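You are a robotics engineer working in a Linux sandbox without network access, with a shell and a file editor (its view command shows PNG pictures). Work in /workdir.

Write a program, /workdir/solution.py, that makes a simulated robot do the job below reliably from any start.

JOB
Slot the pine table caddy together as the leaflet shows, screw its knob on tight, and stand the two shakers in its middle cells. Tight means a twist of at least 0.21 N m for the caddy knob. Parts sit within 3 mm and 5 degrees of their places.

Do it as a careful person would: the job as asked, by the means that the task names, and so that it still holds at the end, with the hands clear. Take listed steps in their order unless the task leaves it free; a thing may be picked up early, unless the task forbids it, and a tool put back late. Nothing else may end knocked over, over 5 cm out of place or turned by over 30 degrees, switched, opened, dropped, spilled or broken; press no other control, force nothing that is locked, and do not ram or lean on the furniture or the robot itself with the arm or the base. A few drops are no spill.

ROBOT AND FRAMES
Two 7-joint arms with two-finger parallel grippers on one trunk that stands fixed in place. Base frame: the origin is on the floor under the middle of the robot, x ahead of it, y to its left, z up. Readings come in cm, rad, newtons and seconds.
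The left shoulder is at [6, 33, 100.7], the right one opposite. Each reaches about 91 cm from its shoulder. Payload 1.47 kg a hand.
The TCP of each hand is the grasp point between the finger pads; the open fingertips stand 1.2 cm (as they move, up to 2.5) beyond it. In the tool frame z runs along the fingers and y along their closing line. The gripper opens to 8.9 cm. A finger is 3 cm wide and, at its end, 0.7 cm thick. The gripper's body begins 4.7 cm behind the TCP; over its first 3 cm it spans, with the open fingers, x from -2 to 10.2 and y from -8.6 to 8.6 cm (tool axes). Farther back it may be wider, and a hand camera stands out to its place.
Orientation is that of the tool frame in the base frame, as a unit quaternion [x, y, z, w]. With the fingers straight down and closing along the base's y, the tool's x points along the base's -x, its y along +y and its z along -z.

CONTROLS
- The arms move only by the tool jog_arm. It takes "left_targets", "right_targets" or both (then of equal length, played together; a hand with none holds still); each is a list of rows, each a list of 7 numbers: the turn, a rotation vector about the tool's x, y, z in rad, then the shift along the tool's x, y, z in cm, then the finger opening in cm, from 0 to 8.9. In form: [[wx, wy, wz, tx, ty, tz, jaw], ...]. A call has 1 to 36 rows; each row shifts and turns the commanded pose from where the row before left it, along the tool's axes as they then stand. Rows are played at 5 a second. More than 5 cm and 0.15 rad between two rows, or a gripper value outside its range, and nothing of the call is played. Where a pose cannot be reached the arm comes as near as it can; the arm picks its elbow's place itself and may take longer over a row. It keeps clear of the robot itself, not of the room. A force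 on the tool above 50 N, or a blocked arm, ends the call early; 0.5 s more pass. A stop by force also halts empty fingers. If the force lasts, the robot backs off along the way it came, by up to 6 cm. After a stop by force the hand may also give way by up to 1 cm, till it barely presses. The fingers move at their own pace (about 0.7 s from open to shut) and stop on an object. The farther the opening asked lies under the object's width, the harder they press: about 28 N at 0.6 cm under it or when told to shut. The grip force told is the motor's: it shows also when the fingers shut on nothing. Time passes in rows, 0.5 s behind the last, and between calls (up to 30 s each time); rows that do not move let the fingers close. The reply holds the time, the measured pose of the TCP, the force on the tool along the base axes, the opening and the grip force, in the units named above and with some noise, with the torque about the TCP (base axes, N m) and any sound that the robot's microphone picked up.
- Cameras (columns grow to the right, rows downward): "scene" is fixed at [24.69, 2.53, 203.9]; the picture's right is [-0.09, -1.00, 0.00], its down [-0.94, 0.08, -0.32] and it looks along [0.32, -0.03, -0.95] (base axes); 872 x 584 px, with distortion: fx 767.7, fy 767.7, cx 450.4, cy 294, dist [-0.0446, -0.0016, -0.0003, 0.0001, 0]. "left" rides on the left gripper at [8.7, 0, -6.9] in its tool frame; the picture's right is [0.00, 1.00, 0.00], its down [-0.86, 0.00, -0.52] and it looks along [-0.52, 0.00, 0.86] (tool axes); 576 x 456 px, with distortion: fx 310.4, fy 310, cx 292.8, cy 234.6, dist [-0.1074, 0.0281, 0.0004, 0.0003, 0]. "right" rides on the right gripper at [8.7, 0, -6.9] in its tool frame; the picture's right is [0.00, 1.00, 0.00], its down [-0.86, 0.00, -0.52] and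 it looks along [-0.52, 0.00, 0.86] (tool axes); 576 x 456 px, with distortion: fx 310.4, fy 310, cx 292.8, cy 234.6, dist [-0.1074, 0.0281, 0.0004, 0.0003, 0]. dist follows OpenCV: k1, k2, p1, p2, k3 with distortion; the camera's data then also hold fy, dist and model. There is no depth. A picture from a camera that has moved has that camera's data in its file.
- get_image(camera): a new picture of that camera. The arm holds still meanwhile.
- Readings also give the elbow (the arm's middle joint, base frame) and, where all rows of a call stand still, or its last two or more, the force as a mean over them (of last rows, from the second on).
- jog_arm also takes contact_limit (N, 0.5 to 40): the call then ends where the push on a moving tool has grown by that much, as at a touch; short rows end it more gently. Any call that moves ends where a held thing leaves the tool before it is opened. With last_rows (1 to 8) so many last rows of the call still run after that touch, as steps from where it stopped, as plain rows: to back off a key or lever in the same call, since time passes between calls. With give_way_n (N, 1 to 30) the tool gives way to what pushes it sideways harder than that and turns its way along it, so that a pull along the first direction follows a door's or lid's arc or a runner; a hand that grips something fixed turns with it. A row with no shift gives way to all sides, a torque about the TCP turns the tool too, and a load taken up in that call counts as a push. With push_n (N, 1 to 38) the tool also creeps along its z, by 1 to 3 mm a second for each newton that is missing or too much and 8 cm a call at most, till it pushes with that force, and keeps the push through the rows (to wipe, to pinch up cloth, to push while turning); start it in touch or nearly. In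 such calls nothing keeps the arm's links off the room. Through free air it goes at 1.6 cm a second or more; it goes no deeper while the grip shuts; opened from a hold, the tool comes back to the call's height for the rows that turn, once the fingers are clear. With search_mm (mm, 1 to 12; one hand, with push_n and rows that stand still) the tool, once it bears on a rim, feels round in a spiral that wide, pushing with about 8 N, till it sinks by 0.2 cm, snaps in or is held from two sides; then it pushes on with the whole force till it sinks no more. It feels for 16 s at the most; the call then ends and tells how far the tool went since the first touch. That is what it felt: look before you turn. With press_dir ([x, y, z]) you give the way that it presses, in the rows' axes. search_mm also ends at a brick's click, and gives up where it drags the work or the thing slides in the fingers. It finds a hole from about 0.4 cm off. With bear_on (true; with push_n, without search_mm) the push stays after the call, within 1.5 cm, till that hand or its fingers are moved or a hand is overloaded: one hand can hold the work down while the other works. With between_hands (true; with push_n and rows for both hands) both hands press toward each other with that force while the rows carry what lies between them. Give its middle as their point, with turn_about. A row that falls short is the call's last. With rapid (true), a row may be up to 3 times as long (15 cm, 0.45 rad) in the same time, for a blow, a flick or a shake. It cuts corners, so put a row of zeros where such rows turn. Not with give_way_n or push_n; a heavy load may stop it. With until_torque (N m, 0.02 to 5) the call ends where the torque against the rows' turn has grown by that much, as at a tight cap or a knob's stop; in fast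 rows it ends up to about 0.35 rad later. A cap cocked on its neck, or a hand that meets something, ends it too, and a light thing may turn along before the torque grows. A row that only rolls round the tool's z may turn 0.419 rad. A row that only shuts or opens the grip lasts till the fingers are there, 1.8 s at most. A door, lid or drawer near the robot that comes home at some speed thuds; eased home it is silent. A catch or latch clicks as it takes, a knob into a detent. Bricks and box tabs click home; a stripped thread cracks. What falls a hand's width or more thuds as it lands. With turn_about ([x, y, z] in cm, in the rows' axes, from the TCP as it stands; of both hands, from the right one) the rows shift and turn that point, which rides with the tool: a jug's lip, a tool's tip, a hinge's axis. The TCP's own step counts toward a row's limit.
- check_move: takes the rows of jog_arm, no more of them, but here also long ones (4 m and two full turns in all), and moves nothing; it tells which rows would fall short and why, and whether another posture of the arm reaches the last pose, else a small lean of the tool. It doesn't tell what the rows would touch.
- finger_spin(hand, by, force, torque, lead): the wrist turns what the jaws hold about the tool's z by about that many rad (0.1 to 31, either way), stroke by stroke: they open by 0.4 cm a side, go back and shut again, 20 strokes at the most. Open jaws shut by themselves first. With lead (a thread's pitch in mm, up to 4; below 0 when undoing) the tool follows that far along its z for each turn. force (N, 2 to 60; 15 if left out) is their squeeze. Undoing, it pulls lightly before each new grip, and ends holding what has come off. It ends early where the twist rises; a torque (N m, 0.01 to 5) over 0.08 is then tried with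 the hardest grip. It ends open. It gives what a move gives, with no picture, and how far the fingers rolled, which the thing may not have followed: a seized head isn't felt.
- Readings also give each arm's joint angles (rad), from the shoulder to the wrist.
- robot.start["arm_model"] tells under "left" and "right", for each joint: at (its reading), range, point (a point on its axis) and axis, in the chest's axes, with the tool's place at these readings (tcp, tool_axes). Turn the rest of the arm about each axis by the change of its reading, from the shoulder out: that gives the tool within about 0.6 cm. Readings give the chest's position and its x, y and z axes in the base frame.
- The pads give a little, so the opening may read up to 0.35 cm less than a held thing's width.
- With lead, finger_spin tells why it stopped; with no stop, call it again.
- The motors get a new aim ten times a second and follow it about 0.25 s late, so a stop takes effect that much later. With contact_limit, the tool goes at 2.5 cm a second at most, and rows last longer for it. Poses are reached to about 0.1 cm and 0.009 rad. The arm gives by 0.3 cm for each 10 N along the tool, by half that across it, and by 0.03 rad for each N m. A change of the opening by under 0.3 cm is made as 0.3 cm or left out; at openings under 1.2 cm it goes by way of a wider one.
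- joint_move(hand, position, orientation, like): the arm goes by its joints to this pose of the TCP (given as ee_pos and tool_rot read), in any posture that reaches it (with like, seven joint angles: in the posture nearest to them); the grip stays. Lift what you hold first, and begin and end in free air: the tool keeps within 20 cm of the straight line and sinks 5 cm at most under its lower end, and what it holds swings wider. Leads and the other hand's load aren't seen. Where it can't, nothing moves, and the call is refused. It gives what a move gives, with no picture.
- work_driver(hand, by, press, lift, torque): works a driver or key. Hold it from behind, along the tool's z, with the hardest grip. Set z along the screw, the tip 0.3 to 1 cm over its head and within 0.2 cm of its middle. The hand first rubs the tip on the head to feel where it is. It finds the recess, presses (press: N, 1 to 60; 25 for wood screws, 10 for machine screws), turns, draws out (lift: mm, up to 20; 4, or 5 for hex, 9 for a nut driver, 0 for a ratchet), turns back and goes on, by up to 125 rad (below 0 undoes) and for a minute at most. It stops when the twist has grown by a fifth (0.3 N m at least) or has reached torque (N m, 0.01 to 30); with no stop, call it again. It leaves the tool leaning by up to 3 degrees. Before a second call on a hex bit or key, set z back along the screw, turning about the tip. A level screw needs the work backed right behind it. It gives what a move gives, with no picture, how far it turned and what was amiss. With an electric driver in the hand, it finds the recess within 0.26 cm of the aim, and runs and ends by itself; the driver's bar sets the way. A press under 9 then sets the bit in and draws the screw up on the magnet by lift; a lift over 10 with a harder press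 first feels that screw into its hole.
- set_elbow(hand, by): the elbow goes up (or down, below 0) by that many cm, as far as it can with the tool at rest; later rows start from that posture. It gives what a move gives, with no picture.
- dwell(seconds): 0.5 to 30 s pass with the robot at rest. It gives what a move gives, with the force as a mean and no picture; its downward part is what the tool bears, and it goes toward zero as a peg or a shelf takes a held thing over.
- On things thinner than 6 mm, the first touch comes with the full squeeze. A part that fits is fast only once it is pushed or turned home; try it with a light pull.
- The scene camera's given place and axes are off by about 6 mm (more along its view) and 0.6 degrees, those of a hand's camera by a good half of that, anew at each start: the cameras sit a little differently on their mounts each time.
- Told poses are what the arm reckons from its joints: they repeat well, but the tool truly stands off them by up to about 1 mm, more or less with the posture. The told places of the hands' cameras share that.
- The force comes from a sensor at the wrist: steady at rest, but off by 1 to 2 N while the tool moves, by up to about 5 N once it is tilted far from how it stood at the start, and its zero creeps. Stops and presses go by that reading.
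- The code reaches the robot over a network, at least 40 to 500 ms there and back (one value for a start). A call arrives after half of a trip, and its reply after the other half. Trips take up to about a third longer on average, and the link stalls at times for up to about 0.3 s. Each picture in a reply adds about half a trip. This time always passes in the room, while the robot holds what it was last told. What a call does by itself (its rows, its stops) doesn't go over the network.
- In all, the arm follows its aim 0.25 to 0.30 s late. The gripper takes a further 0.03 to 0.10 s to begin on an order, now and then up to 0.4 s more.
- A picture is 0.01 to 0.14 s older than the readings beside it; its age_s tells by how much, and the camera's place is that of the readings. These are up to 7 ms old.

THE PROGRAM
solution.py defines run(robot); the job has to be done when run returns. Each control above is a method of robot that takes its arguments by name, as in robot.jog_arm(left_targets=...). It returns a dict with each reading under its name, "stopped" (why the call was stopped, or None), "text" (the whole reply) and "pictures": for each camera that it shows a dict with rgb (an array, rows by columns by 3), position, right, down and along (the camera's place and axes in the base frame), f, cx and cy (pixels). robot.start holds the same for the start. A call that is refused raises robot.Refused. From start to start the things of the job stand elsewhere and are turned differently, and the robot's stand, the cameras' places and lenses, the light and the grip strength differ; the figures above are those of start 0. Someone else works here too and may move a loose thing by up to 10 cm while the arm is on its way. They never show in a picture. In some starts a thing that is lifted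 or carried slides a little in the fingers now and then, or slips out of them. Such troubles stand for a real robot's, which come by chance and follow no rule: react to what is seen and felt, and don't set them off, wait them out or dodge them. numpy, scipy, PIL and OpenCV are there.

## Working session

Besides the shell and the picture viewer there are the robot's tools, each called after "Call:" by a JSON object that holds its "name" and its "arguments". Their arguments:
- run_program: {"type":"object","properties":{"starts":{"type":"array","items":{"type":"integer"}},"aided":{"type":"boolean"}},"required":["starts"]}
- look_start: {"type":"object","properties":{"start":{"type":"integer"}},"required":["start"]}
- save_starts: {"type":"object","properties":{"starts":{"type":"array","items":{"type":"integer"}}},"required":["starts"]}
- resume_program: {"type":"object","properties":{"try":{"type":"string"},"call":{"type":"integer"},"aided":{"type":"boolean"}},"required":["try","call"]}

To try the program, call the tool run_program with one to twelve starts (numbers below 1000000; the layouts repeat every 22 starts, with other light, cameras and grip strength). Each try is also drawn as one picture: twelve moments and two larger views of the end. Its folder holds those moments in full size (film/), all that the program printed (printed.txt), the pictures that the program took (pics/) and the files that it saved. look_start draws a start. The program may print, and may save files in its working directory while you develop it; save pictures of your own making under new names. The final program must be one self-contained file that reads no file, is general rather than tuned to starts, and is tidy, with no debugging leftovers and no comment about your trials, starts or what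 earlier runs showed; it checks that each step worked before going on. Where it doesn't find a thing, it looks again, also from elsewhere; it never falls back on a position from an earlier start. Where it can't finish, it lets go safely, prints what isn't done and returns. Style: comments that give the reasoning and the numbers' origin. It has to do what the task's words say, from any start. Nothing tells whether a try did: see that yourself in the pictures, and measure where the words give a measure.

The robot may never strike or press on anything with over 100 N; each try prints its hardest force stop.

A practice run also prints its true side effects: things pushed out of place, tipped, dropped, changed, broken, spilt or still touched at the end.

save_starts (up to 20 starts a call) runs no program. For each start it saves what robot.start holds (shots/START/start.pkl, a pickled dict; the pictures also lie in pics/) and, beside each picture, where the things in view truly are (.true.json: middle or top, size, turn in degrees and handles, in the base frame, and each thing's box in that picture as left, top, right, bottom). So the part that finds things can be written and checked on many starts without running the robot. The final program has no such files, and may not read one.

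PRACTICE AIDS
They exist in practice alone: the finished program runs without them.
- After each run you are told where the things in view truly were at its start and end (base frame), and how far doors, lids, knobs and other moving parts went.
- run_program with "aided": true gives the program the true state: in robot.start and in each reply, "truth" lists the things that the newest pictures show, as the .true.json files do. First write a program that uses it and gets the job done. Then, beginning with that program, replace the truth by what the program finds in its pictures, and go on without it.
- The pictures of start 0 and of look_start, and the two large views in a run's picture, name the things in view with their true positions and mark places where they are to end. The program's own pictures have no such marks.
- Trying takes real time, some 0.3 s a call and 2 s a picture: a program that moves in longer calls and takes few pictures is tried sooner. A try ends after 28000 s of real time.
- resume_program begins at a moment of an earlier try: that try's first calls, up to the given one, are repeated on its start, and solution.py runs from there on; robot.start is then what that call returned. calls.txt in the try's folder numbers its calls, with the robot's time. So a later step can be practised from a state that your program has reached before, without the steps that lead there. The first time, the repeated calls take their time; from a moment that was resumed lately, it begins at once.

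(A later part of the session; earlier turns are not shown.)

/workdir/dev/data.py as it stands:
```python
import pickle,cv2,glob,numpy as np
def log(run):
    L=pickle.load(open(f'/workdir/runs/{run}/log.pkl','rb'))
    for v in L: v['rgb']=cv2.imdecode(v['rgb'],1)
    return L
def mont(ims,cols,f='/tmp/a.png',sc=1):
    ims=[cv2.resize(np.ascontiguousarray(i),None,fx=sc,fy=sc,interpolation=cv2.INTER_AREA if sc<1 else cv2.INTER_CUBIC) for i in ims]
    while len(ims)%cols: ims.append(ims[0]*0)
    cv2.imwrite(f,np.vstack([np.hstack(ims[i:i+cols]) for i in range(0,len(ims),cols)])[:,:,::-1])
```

Call:
{"name": "run_program", "arguments": {"starts": [78,79,80,81,82,83,84,85,86,87,88,89]}}

```text
start 78: the program ran to its end; ended at 838 s after 430 calls; force stops 0; side effects: none; picture: runs/020_start78/film.png
truly, at the start (base frame, cm): caddy floor middle [74.0, 9.0, 79.7], turned -90.0 degrees; side rail middle [69.0, 35.0, 78.0], turned 0.0 degrees; side rail middle [69.0, 29.0, 78.0], turned 0.0 degrees; cross board middle [74.5, -8.4, 78.2], turned 0.0 degrees; cross board middle [74.5, -13.6, 78.2], turned 0.0 degrees; cross board middle [74.5, -18.8, 78.2], turned 0.0 degrees; cross board middle [74.5, -24.0, 78.2], turned 0.0 degrees; middle rail middle [69.0, 41.0, 78.8], turned 0.0 degrees; salt shaker middle [59.7, -1.4, 79.5], turned -142.0 degrees; pepper shaker middle [65.7, -30.5, 78.3], turned -33.0 degrees; caddy knob middle [56.3, -23.6, 76.1], turned 118.0 degrees
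truly, at the end (base frame, cm): caddy floor middle [61.9, 8.4, 79.7], turned -90.0 degrees; side rail middle [55.1, 8.5, 77.9], turned -90.0 degrees; side rail middle [68.7, 8.4, 77.9], turned -90.0 degrees; cross board middle [62.0, 18.6, 79.1], turned 0.0 degrees; cross board middle [61.9, 11.8, 79.1], turned 0.0 degrees; cross board middle [61.9, 5.0, 79.1], turned 0.0 degrees; cross board middle [61.8, -1.8, 79.1], turned 0.0 degrees; middle rail middle [61.9, 8.4, 79.7], turned -90.0 degrees; salt shaker middle [65.4, 8.3, 80.9], turned -92.0 degrees; pepper shaker middle [58.3, 8.4, 80.9], turned 97.0 degrees; caddy knob middle [61.9, 8.4, 86.9], turned -98.0 degrees; long board rack middle [69.0, 35.0, 75.7], turned -90.0 degrees
0 INJECT [3, 12]
87 slot in side rail 2: the side rail slipped out of the fingers
372 stand shaker 2 in its cell: the shaker slipped out of the fingers
430 The caddy is done.
time 838.3 calls 431

start 79: the program ran to its end; ended at 763 s after 401 calls; force stops 0; side effects: none; picture: runs/020_start79/film.png
truly, at the start (base frame, cm): caddy floor middle [73.4, 9.3, 79.7], turned -91.0 degrees; side rail middle [68.9, 35.4, 78.0], turned -1.0 degrees; side rail middle [68.8, 29.4, 78.0], turned -1.0 degrees; cross board middle [73.5, -8.1, 78.2], turned -1.0 degrees; cross board middle [73.4, -13.3, 78.2], turned -1.0 degrees; cross board middle [73.3, -18.5, 78.2], turned -1.0 degrees; cross board middle [73.2, -23.7, 78.2], turned -1.0 degrees; middle rail middle [69.1, 41.4, 78.8], turned -1.0 degrees; salt shaker middle [58.0, 5.4, 79.5], turned 166.0 degrees; pepper shaker middle [57.7, -24.9, 79.5], turned 37.0 degrees; caddy knob middle [54.9, -3.8, 76.1], turned 107.0 degrees
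truly, at the end (base frame, cm): caddy floor middle [61.1, 7.9, 79.7], turned -91.0 degrees; side rail middle [54.4, 8.1, 77.9], turned -91.0 degrees; side rail middle [68.0, 7.7, 77.9], turned -91.0 degrees; cross board middle [61.4, 18.1, 79.1], turned -1.0 degrees; cross board middle [61.3, 11.3, 79.1], turned -1.0 degrees; cross board middle [61.1, 4.5, 79.1], turned -1.0 degrees; cross board middle [61.0, -2.3, 79.1], turned -1.0 degrees; middle rail middle [61.2, 7.9, 79.7], turned -91.0 degrees; salt shaker middle [64.7, 7.9, 80.9], turned -175.0 degrees; pepper shaker middle [57.6, 8.0, 80.9], turned 50.0 degrees; caddy knob middle [61.1, 7.9, 86.9], turned -94.0 degrees; long board rack middle [68.9, 35.3, 75.7], turned -91.0 degrees
0 INJECT [6]
61 lay the caddy floor ready: the caddy floor slipped out of the fingers
186 slot in cross board 3: the cross board slipped out of the fingers
392 stand shaker 2 in its cell: the shaker doesn't sit in its place
401 The caddy is done.
time 763.1 calls 402

start 80: the program ran to its end; ended at 750 s after 376 calls; force stops 0; side effects: none; picture: runs/020_start80/film.png
truly, at the start (base frame, cm): caddy floor middle [65.8, 9.3, 79.7], turned -87.0 degrees; side rail middle [69.0, 35.0, 78.0], turned 0.0 degrees; side rail middle [69.0, 29.0, 78.0], turned 0.0 degrees; cross board middle [74.5, -8.4, 78.2], turned 0.0 degrees; cross board middle [74.5, -13.6, 78.2], turned 0.0 degrees; cross board middle [74.5, -18.8, 78.2], turned 0.0 degrees; cross board middle [74.5, -24.0, 78.2], turned 0.0 degrees; middle rail middle [69.0, 41.0, 78.8], turned 0.0 degrees; salt shaker middle [59.0, -11.0, 79.5], turned -90.0 degrees; pepper shaker middle [59.0, -26.2, 79.5], turned 46.0 degrees; caddy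 knob middle [51.3, -18.5, 75.6], turned -140.0 degrees
truly, at the end (base frame, cm): caddy floor middle [61.8, 8.8, 79.7], turned -91.0 degrees; side rail middle [55.0, 8.8, 77.9], turned -91.0 degrees; side rail middle [68.6, 8.6, 77.9], turned -91.0 degrees; cross board middle [62.0, 18.9, 79.1], turned -1.0 degrees; cross board middle [61.9, 12.1, 79.1], turned -1.0 degrees; cross board middle [61.8, 5.3, 79.1], turned -1.0 degrees; cross board middle [61.7, -1.5, 79.1], turned -1.0 degrees; middle rail middle [61.8, 8.7, 79.7], turned -91.0 degrees; salt shaker middle [65.4, 8.6, 80.9], turned -50.0 degrees; pepper shaker middle [58.3, 8.8, 80.9], turned 26.0 degrees; caddy knob middle [61.8, 8.8, 86.9], turned -136.0 degrees; long board rack middle [69.0, 35.0, 75.7], turned -90.0 degrees
0 INJECT [4]
95 slot in cross board 1: the cross board slipped out of the fingers
376 The caddy is done.
time 750.1 calls 377

start 81: the program ran to its end; ended at 670 s after 316 calls; force stops 0; side effects: none; picture: runs/020_start81/film.png
truly, at the start (base frame, cm): caddy floor middle [74.2, -3.1, 79.7], turned -89.0 degrees; side rail middle [68.6, 22.8, 78.0], turned 1.0 degrees; side rail middle [68.7, 16.8, 78.0], turned 1.0 degrees; cross board middle [75.0, -20.4, 78.2], turned 1.0 degrees; cross board middle [75.1, -25.6, 78.2], turned 1.0 degrees; cross board middle [75.2, -30.8, 78.2], turned 1.0 degrees; cross board middle [75.3, -36.0, 78.2], turned 1.0 degrees; middle rail middle [68.5, 28.8, 78.8], turned 1.0 degrees; salt shaker middle [58.5, -18.0, 79.5], turned -137.0 degrees; pepper shaker middle [61.4, -41.5, 78.3], turned 4.0 degrees; caddy knob middle [55.4, -4.3, 76.1], turned 61.0 degrees
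truly, at the end (base frame, cm): caddy floor middle [62.0, -5.3, 79.7], turned -89.0 degrees; side rail middle [55.2, -5.3, 77.9], turned -89.0 degrees; side rail middle [68.8, -5.2, 77.9], turned -89.0 degrees; cross board middle [61.8, 4.9, 79.1], turned 0.0 degrees; cross board middle [61.9, -1.9, 79.1], turned 1.0 degrees; cross board middle [62.0, -8.7, 79.1], turned 1.0 degrees; cross board middle [62.1, -15.5, 79.1], turned 0.0 degrees; middle rail middle [66.8, 11.9, 77.9], turned -7.0 degrees; salt shaker middle [60.5, -25.8, 79.5], turned -136.0 degrees; pepper shaker middle [61.4, -41.5, 78.3], turned 4.0 degrees; long board rack middle [68.6, 22.8, 75.7], turned -89.0 degrees; short board rack middle [75.2, -28.3, 75.7], turned -89.0 degrees
0 INJECT [8]
204 slot in the middle rail: the middle rail slipped out of the fingers
228 slot in the middle rail: the knob is nowhere to be seen
244 slot in the middle rail: the knob is nowhere to be seen
261 slot in the middle rail: the knob is nowhere to be seen
281 slot in the middle rail: the knob is nowhere to be seen
297 slot in the middle rail: the knob is nowhere to be seen
313 slot in the middle rail: the knob is nowhere to be seen
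316 Not done: slot in the middle rail; put the knob on the post; screw the knob tight; stand shaker 1 in its cell; stand shaker 2 in its cell
time 669.8 calls 317

start 82: the program ran to its end; ended at 762 s after 384 calls; force stops 0; side effects: none; picture: runs/020_start82/film.png
truly, at the start (base frame, cm): caddy floor middle [73.4, 8.0, 79.7], turned 86.0 degrees; side rail middle [70.5, 32.9, 78.0], turned -1.0 degrees; side rail middle [70.4, 26.9, 78.0], turned -1.0 degrees; cross board middle [75.3, -10.6, 78.2], turned -1.0 degrees; cross board middle [75.3, -15.8, 78.2], turned -1.0 degrees; cross board middle [75.2, -21.0, 78.2], turned -1.0 degrees; cross board middle [75.1, -26.2, 78.2], turned -1.0 degrees; middle rail middle [70.6, 38.9, 78.8], turned -1.0 degrees; salt shaker middle [61.5, -11.2, 79.5], turned -173.0 degrees; pepper shaker middle [53.5, -24.7, 79.5], turned -129.0 degrees; caddy knob middle [56.2, 11.0, 76.1], turned -134.0 degrees
truly, at the end (base frame, cm): caddy floor middle [62.7, 8.5, 79.7], turned 89.0 degrees; side rail middle [55.9, 8.7, 77.9], turned -91.0 degrees; side rail middle [69.5, 8.4, 77.9], turned -91.0 degrees; cross board middle [62.9, 18.7, 79.1], turned -1.0 degrees; cross board middle [62.8, 11.9, 79.1], turned -1.0 degrees; cross board middle [62.7, 5.1, 79.1], turned -1.0 degrees; cross board middle [62.4, -1.7, 79.1], turned -1.0 degrees; middle rail middle [62.7, 8.5, 79.7], turned -91.0 degrees; salt shaker middle [66.2, 8.5, 80.9], turned -112.0 degrees; pepper shaker middle [59.2, 8.7, 80.9], turned -169.0 degrees; caddy knob middle [62.7, 8.5, 86.9], turned 69.0 degrees; long board rack middle [70.5, 32.9, 75.7], turned -91.0 degrees
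0 INJECT []
384 The caddy is done.
time 761.6 calls 385

start 83: the program ran to its end; ended at 582 s after 249 calls; force stops 0; side effects: caddy floor on the floor; caddy side0 on the floor; caddy side1 on the floor; caddy cross3 on the floor; caddy side1 is still touched; picture: runs/020_start83/film.png
truly, at the start (base frame, cm): caddy floor middle [74.8, 14.3, 79.7], turned -7.0 degrees; side rail middle [71.1, 35.2, 78.0], turned -2.0 degrees; side rail middle [70.9, 29.2, 78.0], turned -2.0 degrees; cross board middle [75.0, -8.4, 78.2], turned -2.0 degrees; cross board middle [74.8, -13.6, 78.2], turned -2.0 degrees; cross board middle [74.6, -18.8, 78.2], turned -2.0 degrees; cross board middle [74.4, -24.0, 78.2], turned -2.0 degrees; middle rail middle [71.3, 41.2, 78.8], turned -2.0 degrees; salt shaker middle [60.8, 0.3, 79.5], turned 65.0 degrees; pepper shaker middle [77.0, -33.1, 78.3], turned 103.0 degrees; caddy knob middle [58.3, 19.7, 76.1], turned 57.0 degrees
truly, at the end (base frame, cm): caddy floor middle [21.6, 15.7, 6.3], turned -155.0 degrees; side rail middle [29.1, 6.1, 9.4], turned -120.0 degrees; side rail middle [18.4, 12.8, 9.6], turned -113.0 degrees; cross board middle [61.2, 19.3, 78.2], turned 29.0 degrees; cross board middle [63.7, 14.7, 78.2], turned 29.0 degrees; cross board middle [74.9, -18.9, 77.7], turned -2.0 degrees; cross board middle [27.2, 16.3, 2.6], turned 150.0 degrees; middle rail middle [72.0, 44.1, 78.8], turned -15.0 degrees; salt shaker middle [70.1, 49.7, 78.3], turned 105.0 degrees; pepper shaker middle [77.0, -33.1, 78.3], turned 103.0 degrees; caddy knob middle [58.8, -11.5, 76.1], turned -180.0 degrees; long board rack middle [70.5, 38.4, 75.7], turned -105.0 degrees
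0 INJECT [9]
143 slot in cross board 2: the caddy isn't where it was
162 slot in cross board 2: the caddy isn't where it was
180 slot in cross board 2: the caddy floor is nowhere to be seen
195 slot in cross board 2: the caddy floor is nowhere to be seen
209 slot in cross board 2: the caddy floor is nowhere to be seen
226 slot in cross board 2: the caddy floor is nowhere to be seen
240 slot in cross board 2: the caddy floor is nowhere to be seen
249 Not done: slot in cross board 2; slot in cross board 3; slot in cross board 4; slot in the middle rail; put the knob on the post; screw the knob tight; stand shaker 1 in its cell; stand shaker 2 in its cell
time 582.0 calls 250

start 84: the program ran to its end; ended at 774 s after 404 calls; force stops 0; side effects: none; picture: runs/020_start84/film.png
truly, at the start (base frame, cm): caddy floor middle [65.3, 3.2, 79.7], turned -1.0 degrees; side rail middle [71.1, 34.1, 78.0], turned -2.0 degrees; side rail middle [70.9, 28.1, 78.0], turned -2.0 degrees; cross board middle [75.0, -9.5, 78.2], turned -2.0 degrees; cross board middle [74.8, -14.7, 78.2], turned -2.0 degrees; cross board middle [74.6, -19.9, 78.2], turned -2.0 degrees; cross board middle [74.4, -25.1, 78.2], turned -2.0 degrees; middle rail middle [71.3, 40.1, 78.8], turned -2.0 degrees; salt shaker middle [59.4, -11.5, 79.5], turned -92.0 degrees; pepper shaker middle [54.1, -20.5, 79.5], turned -145.0 degrees; caddy knob middle [61.9, -26.9, 76.1], turned 9.0 degrees; short board rack middle [74.7, -17.3, 75.7], turned -92.0 degrees
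truly, at the end (base frame, cm): caddy floor middle [63.1, 7.9, 79.7], turned -92.0 degrees; side rail middle [56.3, 8.2, 77.9], turned 88.0 degrees; side rail middle [69.9, 7.7, 77.9], turned -92.0 degrees; cross board middle [62.7, -2.3, 79.1], turned -3.0 degrees; cross board middle [63.0, 4.5, 79.1], turned -2.0 degrees; cross board middle [63.2, 11.3, 79.1], turned -2.0 degrees; cross board middle [63.5, 18.1, 79.1], turned -2.0 degrees; middle rail middle [63.1, 7.9, 79.7], turned -92.0 degrees; salt shaker middle [66.6, 7.7, 80.9], turned -40.0 degrees; pepper shaker middle [59.8, 8.0, 80.9], turned -133.0 degrees; caddy knob middle [63.1, 7.9, 86.9], turned -78.0 degrees; long board rack middle [71.1, 34.1, 75.7], turned -92.0 degrees
0 INJECT [3]
27 lay the caddy floor ready: the caddy floor has been moved
78 slot in side rail 2: the side rail slipped out of the fingers
131 slot in cross board 1: there is no free way for the left hand
404 The caddy is done.
time 773.8 calls 405

start 85: the program ran to its end; ended at 428 s after 203 calls; force stops 0; side effects: none; picture: runs/020_start85/film.png
truly, at the start (base frame, cm): caddy floor middle [74.0, 9.0, 79.7], turned -90.0 degrees; side rail middle [69.0, 35.0, 78.0], turned 0.0 degrees; side rail middle [69.0, 29.0, 78.0], turned 0.0 degrees; cross board middle [74.5, -8.4, 78.2], turned 0.0 degrees; cross board middle [74.5, -13.6, 78.2], turned 0.0 degrees; cross board middle [74.5, -18.8, 78.2], turned 0.0 degrees; cross board middle [74.5, -24.0, 78.2], turned 0.0 degrees; middle rail middle [69.0, 41.0, 78.8], turned 0.0 degrees; salt shaker middle [59.9, -6.2, 79.5], turned 47.0 degrees; pepper shaker middle [53.4, -22.6, 79.5], turned -137.0 degrees; caddy knob middle [57.8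, 23.2, 76.1], turned -96.0 degrees; short board rack middle [74.5, -16.2, 75.7], turned -90.0 degrees
truly, at the end (base frame, cm): caddy floor middle [61.6, 11.1, 79.7], turned -90.0 degrees; side rail middle [54.8, 11.2, 77.9], turned -90.0 degrees; side rail middle [68.4, 11.1, 77.9], turned -90.0 degrees; cross board middle [61.6, 21.4, 79.1], turned 0.0 degrees; cross board middle [61.6, 14.6, 79.1], turned 0.0 degrees; cross board middle [61.5, 7.8, 79.1], turned 0.0 degrees; cross board middle [67.5, -4.5, 80.0], turned 12.0 degrees; middle rail middle [69.0, 41.0, 78.8], turned 0.0 degrees; salt shaker middle [59.9, -6.2, 79.5], turned 47.0 degrees; pepper shaker middle [53.4, -22.6, 79.5], turned -137.0 degrees; caddy knob middle [64.9, 49.6, 74.9], turned -179.0 degrees; long board rack middle [69.0, 35.0, 75.7], turned -90.0 degrees
0 INJECT [7]
180 slot in cross board 4: the cross board slipped out of the fingers
190 slot in cross board 4: there is no way to put the shaker aside
193 slot in cross board 4: there is no way to put the shaker aside
195 slot in cross board 4: there is no way to put the shaker aside
197 slot in cross board 4: there is no way to put the shaker aside
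199 slot in cross board 4: there is no way to put the shaker aside
201 slot in cross board 4: there is no way to put the shaker aside
203 Not done: slot in cross board 4; slot in the middle rail; put the knob on the post; screw the knob tight; stand shaker 1 in its cell; stand shaker 2 in its cell
time 427.6 calls 204

start 86: the program ran to its end; ended at 833 s after 438 calls; force stops 0; side effects: none; picture: runs/020_start86/film.png
truly, at the start (base frame, cm): caddy floor middle [65.5, 9.0, 79.7], turned -12.0 degrees; side rail middle [69.2, 34.8, 78.0], turned 0.0 degrees; side rail middle [69.2, 28.8, 78.0], turned 0.0 degrees; cross board middle [74.5, -8.6, 78.2], turned 0.0 degrees; cross board middle [74.4, -13.8, 78.2], turned 0.0 degrees; cross board middle [74.4, -19.0, 78.2], turned 0.0 degrees; cross board middle [74.4, -24.2, 78.2], turned 0.0 degrees; middle rail middle [69.2, 40.8, 78.8], turned 0.0 degrees; salt shaker middle [61.4, -11.3, 79.5], turned -94.0 degrees; pepper shaker middle [53.3, -25.7, 79.5], turned -125.0 degrees; caddy knob middle [56.7, 25.0, 76.1], turned 0.0 degrees; short board rack middle [74.4, -16.4, 75.7], turned -90.0 degrees
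truly, at the end (base frame, cm): caddy floor middle [61.8, 9.9, 79.7], turned -96.0 degrees; side rail middle [55.1, 10.6, 77.9], turned -96.0 degrees; side rail middle [68.6, 9.3, 77.9], turned -96.0 degrees; cross board middle [62.9, 20.1, 79.1], turned -6.0 degrees; cross board middle [62.2, 13.3, 79.1], turned -6.0 degrees; cross board middle [61.5, 6.5, 79.1], turned -6.0 degrees; cross board middle [60.9, -0.2, 79.1], turned -5.0 degrees; middle rail middle [61.8, 9.9, 79.7], turned -96.0 degrees; salt shaker middle [65.4, 9.7, 80.9], turned -87.0 degrees; pepper shaker middle [58.3, 10.3, 80.9], turned -173.0 degrees; caddy knob middle [61.8, 9.9, 86.9], turned -109.0 degrees; long board rack middle [69.2, 34.8, 75.7], turned -90.0 degrees
0 INJECT [3, 9]
70 slot in side rail 2: the side rail slipped out of the fingers
237 put the knob on the post: the knob slipped out of the fingers
373 stand shaker 1 in its cell: the shaker doesn't sit in its place
438 The caddy is done.
time 832.5 calls 439

start 87: the program ran to its end; ended at 564 s after 270 calls; force stops 0; side effects: none; picture: runs/020_start87/film.png
truly, at the start (base frame, cm): caddy floor middle [74.4, 9.9, 79.7], turned 6.0 degrees; side rail middle [68.3, 35.5, 78.0], turned 0.0 degrees; side rail middle [68.3, 29.5, 78.0], turned 0.0 degrees; cross board middle [73.6, -7.9, 78.2], turned 0.0 degrees; cross board middle [73.6, -13.1, 78.2], turned 0.0 degrees; cross board middle [73.6, -18.3, 78.2], turned 0.0 degrees; cross board middle [73.6, -23.5, 78.2], turned 0.0 degrees; middle rail middle [68.3, 41.5, 78.8], turned 0.0 degrees; salt shaker middle [59.3, -3.9, 79.5], turned 171.0 degrees; pepper shaker middle [57.1, -25.8, 79.5], turned 12.0 degrees; caddy knob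 middle [53.0, -20.0, 76.1], turned 174.0 degrees
truly, at the end (base frame, cm): caddy floor middle [60.8, 8.0, 79.7], turned 90.0 degrees; side rail middle [54.0, 8.0, 77.9], turned -90.0 degrees; side rail middle [67.6, 7.9, 77.9], turned -90.0 degrees; cross board middle [60.9, 18.2, 79.1], turned 0.0 degrees; cross board middle [60.8, 11.4, 79.1], turned 0.0 degrees; cross board middle [60.8, 4.5, 79.1], turned 0.0 degrees; cross board middle [60.8, -2.3, 79.1], turned 0.0 degrees; middle rail middle [60.8, 8.0, 79.7], turned -90.0 degrees; salt shaker middle [57.6, -11.5, 79.5], turned 170.0 degrees; pepper shaker middle [57.1, -25.8, 79.5], turned 12.0 degrees; caddy knob middle [57.9, 0.9, 79.7], turned 152.0 degrees; long board rack middle [68.3, 35.5, 75.7], turned -90.0 degrees
0 INJECT [5, 9, 12]
129 slot in cross board 2: the cross board slipped out of the fingers
237 put the knob on the post: the knob slipped out of the fingers
255 put the knob on the post: there is no way to put the knob aside
259 put the knob on the post: there is no way to put the knob aside
262 put the knob on the post: there is no way to put the knob aside
264 put the knob on the post: there is no way to put the knob aside
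266 put the knob on the post: there is no way to put the knob aside
268 put the knob on the post: there is no way to put the knob aside
270 Not done: put the knob on the post; screw the knob tight; stand shaker 1 in its cell; stand shaker 2 in its cell
time 564.2 calls 271

start 88: the program ran to its end; ended at 791 s after 395 calls; force stops 0; side effects: none; picture: runs/020_start88/film.png
truly, at the start (base frame, cm): caddy floor middle [73.5, 6.7, 79.7], turned -21.0 degrees; side rail middle [70.1, 30.4, 78.0], turned -1.0 degrees; side rail middle [70.0, 24.4, 78.0], turned -1.0 degrees; cross board middle [75.0, -13.1, 78.2], turned -1.0 degrees; cross board middle [74.9, -18.3, 78.2], turned -1.0 degrees; cross board middle [74.8, -23.5, 78.2], turned -1.0 degrees; cross board middle [74.7, -28.7, 78.2], turned -1.0 degrees; middle rail middle [70.2, 36.4, 78.8], turned -1.0 degrees; salt shaker middle [58.6, -11.6, 79.5], turned 143.0 degrees; pepper shaker middle [70.2, -37.5, 78.3], turned 163.0 degrees; caddy knob middle [52.9, 15.2, 75.5], turned 176.0 degrees
truly, at the end (base frame, cm): caddy floor middle [62.9, 8.5, 79.7], turned -91.0 degrees; side rail middle [56.1, 8.7, 77.9], turned -91.0 degrees; side rail middle [69.7, 8.4, 77.9], turned -91.0 degrees; cross board middle [63.1, 18.8, 79.1], turned -1.0 degrees; cross board middle [62.9, 12.0, 79.1], turned -1.0 degrees; cross board middle [62.8, 5.2, 79.1], turned -1.0 degrees; cross board middle [62.7, -1.6, 79.1], turned -1.0 degrees; middle rail middle [62.9, 8.6, 79.7], turned -91.0 degrees; salt shaker middle [66.4, 8.4, 80.9], turned -155.0 degrees; pepper shaker middle [59.4, 8.6, 80.9], turned 154.0 degrees; caddy knob middle [62.9, 8.5, 86.9], turned 115.0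 degrees; long board rack middle [70.1, 30.4, 75.7], turned -91.0 degrees
0 INJECT [9]
221 put the knob on the post: the knob slipped out of the fingers
395 The caddy is done.
time 790.7 calls 396

start 89: the program ran to its end; ended at 1068 s after 450 calls; force stops 0; side effects: none; picture: runs/020_start89/film.png
truly, at the start (base frame, cm): caddy floor middle [71.9, 3.8, 79.7], turned 85.0 degrees; side rail middle [69.5, 27.6, 78.0], turned 0.0 degrees; side rail middle [69.6, 21.6, 78.0], turned 0.0 degrees; cross board middle [75.4, -15.7, 78.2], turned 0.0 degrees; cross board middle [75.4, -20.9, 78.2], turned 0.0 degrees; cross board middle [75.5, -26.1, 78.2], turned 0.0 degrees; cross board middle [75.5, -31.3, 78.2], turned 0.0 degrees; middle rail middle [69.5, 33.6, 78.8], turned 0.0 degrees; salt shaker middle [63.3, -14.8, 79.5], turned 9.0 degrees; pepper shaker middle [68.2, -43.0, 75.4], turned -152.0 degrees; caddy knob middle [50.6, -10.6, 74.9], turned -158.0 degrees; short board rack middle [75.5, -23.5, 75.7], turned -90.0 degrees
truly, at the end (base frame, cm): caddy floor middle [63.4, 6.1, 79.7], turned 90.0 degrees; side rail middle [56.6, 6.2, 77.9], turned -90.0 degrees; side rail middle [70.2, 6.1, 77.9], turned -90.0 degrees; cross board middle [63.4, 16.3, 79.1], turned 0.0 degrees; cross board middle [63.4, 9.5, 79.1], turned 0.0 degrees; cross board middle [63.3, 2.7, 79.1], turned 0.0 degrees; cross board middle [63.3, -4.0, 79.1], turned 0.0 degrees; middle rail middle [63.3, 6.1, 79.7], turned -90.0 degrees; salt shaker middle [63.3, -14.8, 79.5], turned 10.0 degrees; pepper shaker middle [68.2, -43.0, 75.4], turned -152.0 degrees; caddy knob middle [63.4, 6.1, 86.9], turned -42.0 degrees; long board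 rack middle [69.5, 27.6, 75.7], turned -90.0 degrees; short board rack middle [75.5, -23.7, 75.7], turned -89.0 degrees
0 INJECT [8, 9]
178 slot in the middle rail: the middle rail slipped out of the fingers
214 slot in the middle rail: the middle rail is nowhere to be seen
230 slot in the middle rail: the middle rail is nowhere to be seen
304 put the knob on the post: the knob slipped out of the fingers
405 stand shaker 1 in its cell: there is no way to put the shaker aside
422 stand shaker 1 in its cell: there is no free way for the left hand
426 stand shaker 1 in its cell: there is no way to put the shaker aside
430 stand shaker 1 in its cell: there is no way to put the shaker aside
434 stand shaker 1 in its cell: there is no way to put the shaker aside
438 stand shaker 1 in its cell: there is no way to put the shaker aside
442 stand shaker 1 in its cell: there is no way to put the shaker aside
450 Not done: stand shaker 1 in its cell; stand shaker 2 in its cell
time 1067.7 calls 451
```

```bash
cd /workdir; cat dev/tr.sh; dev/tr.sh 020_start83 112 165
```

```text
#!/bin/bash
# dev/tr.sh RUN from to [q]
awk -v a=$2 -v b=$3 '$1>=a && $1<=b' /workdir/runs/$1*/trace.txt | sed -E 's/>_play2//; s/>go>move//; s/>move / /; s/ [a-z_>]*>([a-z_]+>[a-z_]+>[a-z_]+)( |$)/ \1 /; s/ jog//; s/STOP stopped in row [0-9]+ \([a-z ]+\): the f.*/STOPF/; s/\{.contact_limit.: ([0-9]+)\}/c\1/; s/ Tz [-0-9.]+//; s/([0-9]\.[0-9])[0-9]/\1/g; s/ F [-0-9. ]+ q/ q/' | { [ -n "$4" ] && cat || sed -E 's/ q [-0-9. ]+/ /'; } | cut -c1-150
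112 t242 l take>withdraw>travel  p 50.0 48.9 100.8 g 8.8 
113 t246 r fit_in>take>travel  p 73.2 -24.1 85.7 g 8.8 
114 t246 pic r take>look>look 
115 t248 r fit_in>take>close_on  p 73.4 -24.0 85.8 g 3.1 
116 t251 r fit_in>take>close_on c6 p 73.3 -24.0 80.6 g 3.1 
117 t253 r take>close_on>set_jaw  p 73.3 -24.0 80.6 g 0.8 
118 t254 r place_board>fit_in>take  p 73.3 -24.0 83.0 g 0.8 
119 t260 r place_board>fit_in>travel  p 62.0 18.2 91.1 g 0.8 
120 t261 r place_board>fit_in>travel  p 62.0 18.0 90.0 g 0.8 
121 t266 l fit_in>post_watcher>travel  p 63.0 31.7 93.1 g 8.8 
122 t266 pic r sight_caddy>look>look 
123 t266 pic l sight_caddy>look>look 
124 t268 r place_board>fit_in>line_up  p 62.0 18.1 87.3 g 0.8 
125 t268 pic r sight_caddy>look>look 
126 t268 pic l sight_caddy>look>look 
127 t273 r fit_in>lower>feel c5 p 62.0 18.1 82.1 g 0.8 
128 t276 r place_board>fit_in>release  p 61.9 18.1 86.5 g 3.2 
129 t277 r fit_in>release>set_jaw  p 61.9 18.1 86.4 g 8.8 
130 t277 pic r sight_caddy>look>look 
131 t277 pic l sight_caddy>look>look 
131 t277 == slot in cross board 1 True
132 t282 r fit_in>take>travel  p 72.1 -18.7 88.1 g 8.8 
133 t283 r fit_in>take>travel  p 72.0 -18.6 85.8 g 8.8 
134 t283 pic r take>look>look 
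135 t285 r fit_in>take>close_on  p 72.0 -18.7 85.8 g 3.1 
136 t289 r fit_in>take>close_on c6 p 72.2 -18.7 80.6 g 3.1 
137 t290 r take>close_on>set_jaw  p 72.2 -18.7 80.6 g 0.8 
138 t292 r place_board>fit_in>take  p 72.2 -18.7 83.1 g 0.8 
139 t297 r place_board>fit_in>travel  p 60.4 11.4 93.0 g 0.8 
140 t298 r place_board>fit_in>travel  p 60.5 11.3 90.2 g 0.8 
141 t300 l fit_in>post_watcher>travel  p 60.6 24.7 93.2 g 8.8 
142 t300 pic r sight_caddy>look>look 
143 t300 pic l sight_caddy>look>look 
143 t300 PRINT slot in cross board 2: the caddy isn't where it was
144 t305 r overview>withdraw>travel  p 72.2 -18.7 92.1 g 0.8 
145 t309 l take_stock>overview>travel  p 57.9 28.4 107.2 g 8.8 
146 t309 pic l take_stock>overview>look 
147 t314 joi l travel>swing_over>swing_to  p 56.9 0.4 107.3 g 8.8 
148 t315 l take_stock>overview>travel  p 56.8 0.4 107.3 g 8.8 
149 t315 pic l take_stock>overview>look 
150 t325 l locate>look_at>travel  p 61.5 3.5 87.2 g 8.8 
151 t325 pic l take_stock>locate>look 
152 t330 l look_at>travel>swing_over  p 61.3 3.5 101.7 g 8.8 
153 t333 joi l travel>swing_over>swing_to  p 71.0 1.3 101.6 g 8.8 
154 t335 l locate>look_at>travel  p 70.9 1.1 86.1 g 8.8 
155 t335 pic l take_stock>locate>look 
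156 t340 l make_way>withdraw>travel  p 50.1 49.1 100.6 g 8.8 
157 t344 r place_board>fit_in>travel  p 53.1 21.0 92.9 g 0.8 heard: thud, thud
158 t346 r place_board>fit_in>travel  p 53.0 21.0 90.1 g 0.8 
159 t349 joi l travel>swing_over>swing_to  p 51.4 34.5 99.7 g 8.8 
160 t351 l fit_in>post_watcher>travel  p 51.3 34.5 93.1 g 8.8 
161 t351 pic r sight_caddy>look>look 
162 t351 pic l sight_caddy>look>look 
162 t351 PRINT slot in cross board 2: the caddy isn't where it was
163 t357 r overview>withdraw>travel  p 72.2 -18.7 92.0 g 0.8 
164 t360 l take_stock>overview>travel  p 57.9 28.4 107.2 g 8.8 
165 t360 pic l take_stock>overview>look 
```

View /workdir/runs/020_start83/film.png

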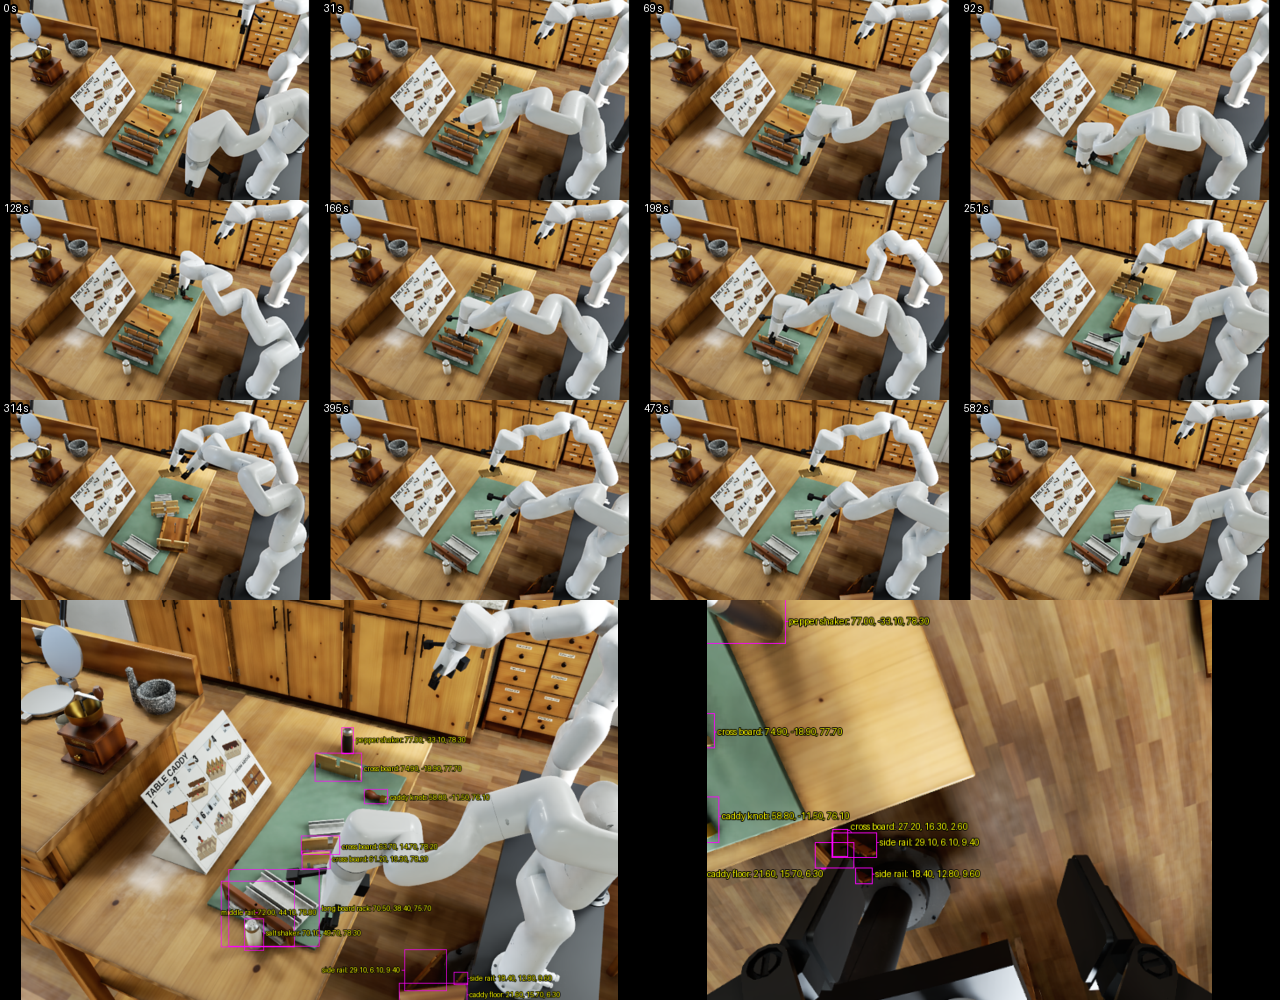

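```bash
cd /workdir; cat dev/show.py; cat dev/replay.py | head -60; python dev/show.py 020_start83 114 134 142 143 146 149
```

```text
"""python dev/show.py RUN n n n ... [sc=..] -> /tmp/a.png (next picture at or after each call)"""
exec(open('/workdir/dev/replay.py').read())
import cv2, numpy as np
ims=[]; sc=1
for a in sys.argv[1:]:
    if a.startswith('sc='): sc=float(a[3:]); continue
    if '_' in a: R=Rep(a,9999); continue
    n=int(a)
    while R.L[n][0]!='get_image': n+=1
    c=R.L[n][1]['camera']; im=R.un(R.L[n][2])['pictures'][c]['rgb'].copy(); cv2.putText(im,f'{n}{c[0]}',(5,25),0,1,(255,0,0),2); ims.append(im)
mont(ims,min(3,len(ims)),sc=sc)
"""exec this; job,R=replay('016_start0',upto) runs the *current or logged* program on logged replies till call `upto` is asked for"""
import sys,glob,pickle,os,time
os.environ['OMP_NUM_THREADS']=os.environ['OPENBLAS_NUM_THREADS']='1'
sys.path.insert(0,'/workdir/dev')
from data import mont
class Stop(BaseException): pass
class Rep:
    class Refused(Exception): pass
    def __init__(s,run,upto):
        s.L=pickle.load(open(glob.glob(f'/workdir/runs/{run}/log.pkl')[0],'rb')); s.n=0; s.upto=upto; s.start=s.un(s.L[0][2]); s.truth={}; s.dumps={}
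    def un(s,d):
        import cv2
        d=dict(d); d['pictures']={k:dict(p,rgb=cv2.imdecode(p['rgb'],1)) for k,p in d['pictures'].items()}; return d
    def __getattr__(s,name):
        def call(**k):
            if s.n+1>=min(s.upto,len(s.L)) or s.L[s.n+1][0]!=name:
                f=sys._getframe(); s.stack={}
                while f: s.stack.setdefault(f.f_code.co_name,dict(f.f_locals)); f=f.f_back
                print('stop at',s.n+1,name); raise Stop
            if s.n+1 in s.dumps: s.dumps[s.n+1]()
            s.n+=1; r=s.L[s.n][2]
            if isinstance(r,str): raise s.Refused(r)
            if name=='get_image': s.seen=r.get('truth')
            return s.un(r)
        return call
def load(run=None):
    if run: exec(compile(open(f'/workdir/runs/{run}/solution.py').read().replace('# ---- DEV LOGGING','_=r"""').replace("_bi.print('time',R.t,'calls',len(R.L))",'"""'),'sol','exec'),globals())
    else:
        for f in sorted(glob.glob('/workdir/src/[1-9]*.py')): exec(compile(open(f).read(),f,'exec'),globals())
    np.set_printoptions(precision=2,suppress=True,linewidth=170); cv2.setNumThreads(1)
def replay(run,upto,hook=None):
    R=Rep(run,upto); job=Job(R)
    if hook: hook(job,R)
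    try:
        for st in job.steps():
            if not job.attempt(*st): break
    except Stop: pass
    return job,R
def overlay(V,bodies,others=(),sc=1.5):
    im=cv2.resize(V.rgb.astype('u1'),None,fx=sc,fy=sc,interpolation=cv2.INTER_CUBIC)
    e=Edges(V,bodies,others,4); a=e.agreement()
    for (u,v),x in zip(e.uv,a): cv2.circle(im,(int(((u+.5)*sc-.5)*16),int(((v+.5)*sc-.5)*16)),14,(0,0,255) if x>.4 else (255,0,255),-1,cv2.LINE_AA,4)
    return im
def true(R,name,near=None,n=None):
    n=n or R.n
    while n>0:
        r=R.L[n][2]
        if R.L[n][0]=='get_image':
            ts=r.get('truth') or []; ts=ts if isinstance(ts,list) else sum([v if isinstance(v,list) else v.get('things',[]) for v in ts.values()],[])
            ts=[t for t in ts if name in t['name']]
            if ts: return min(ts,key=lambda t:0 if near is None else norm(np.array(t['centre'])-near))
        n-=1
def bodies_of(s): return [s.mat,s.floor,s.long_rack,s.short_rack,*s.boards,s.knob,*s.shakers]
def state(RUN,upto):
    """job (current src code) in the state the logged program had when it asked for call `upto`; cached"""
    f=f'/tmp/st_{RUN}_{upto}.pkl'
    if not os.path.exists(f):
        load(RUN); job,R=replay(RUN,upto); dump(job,f)
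    return restore(RUN,upto,f)
def dump(job,f):
```

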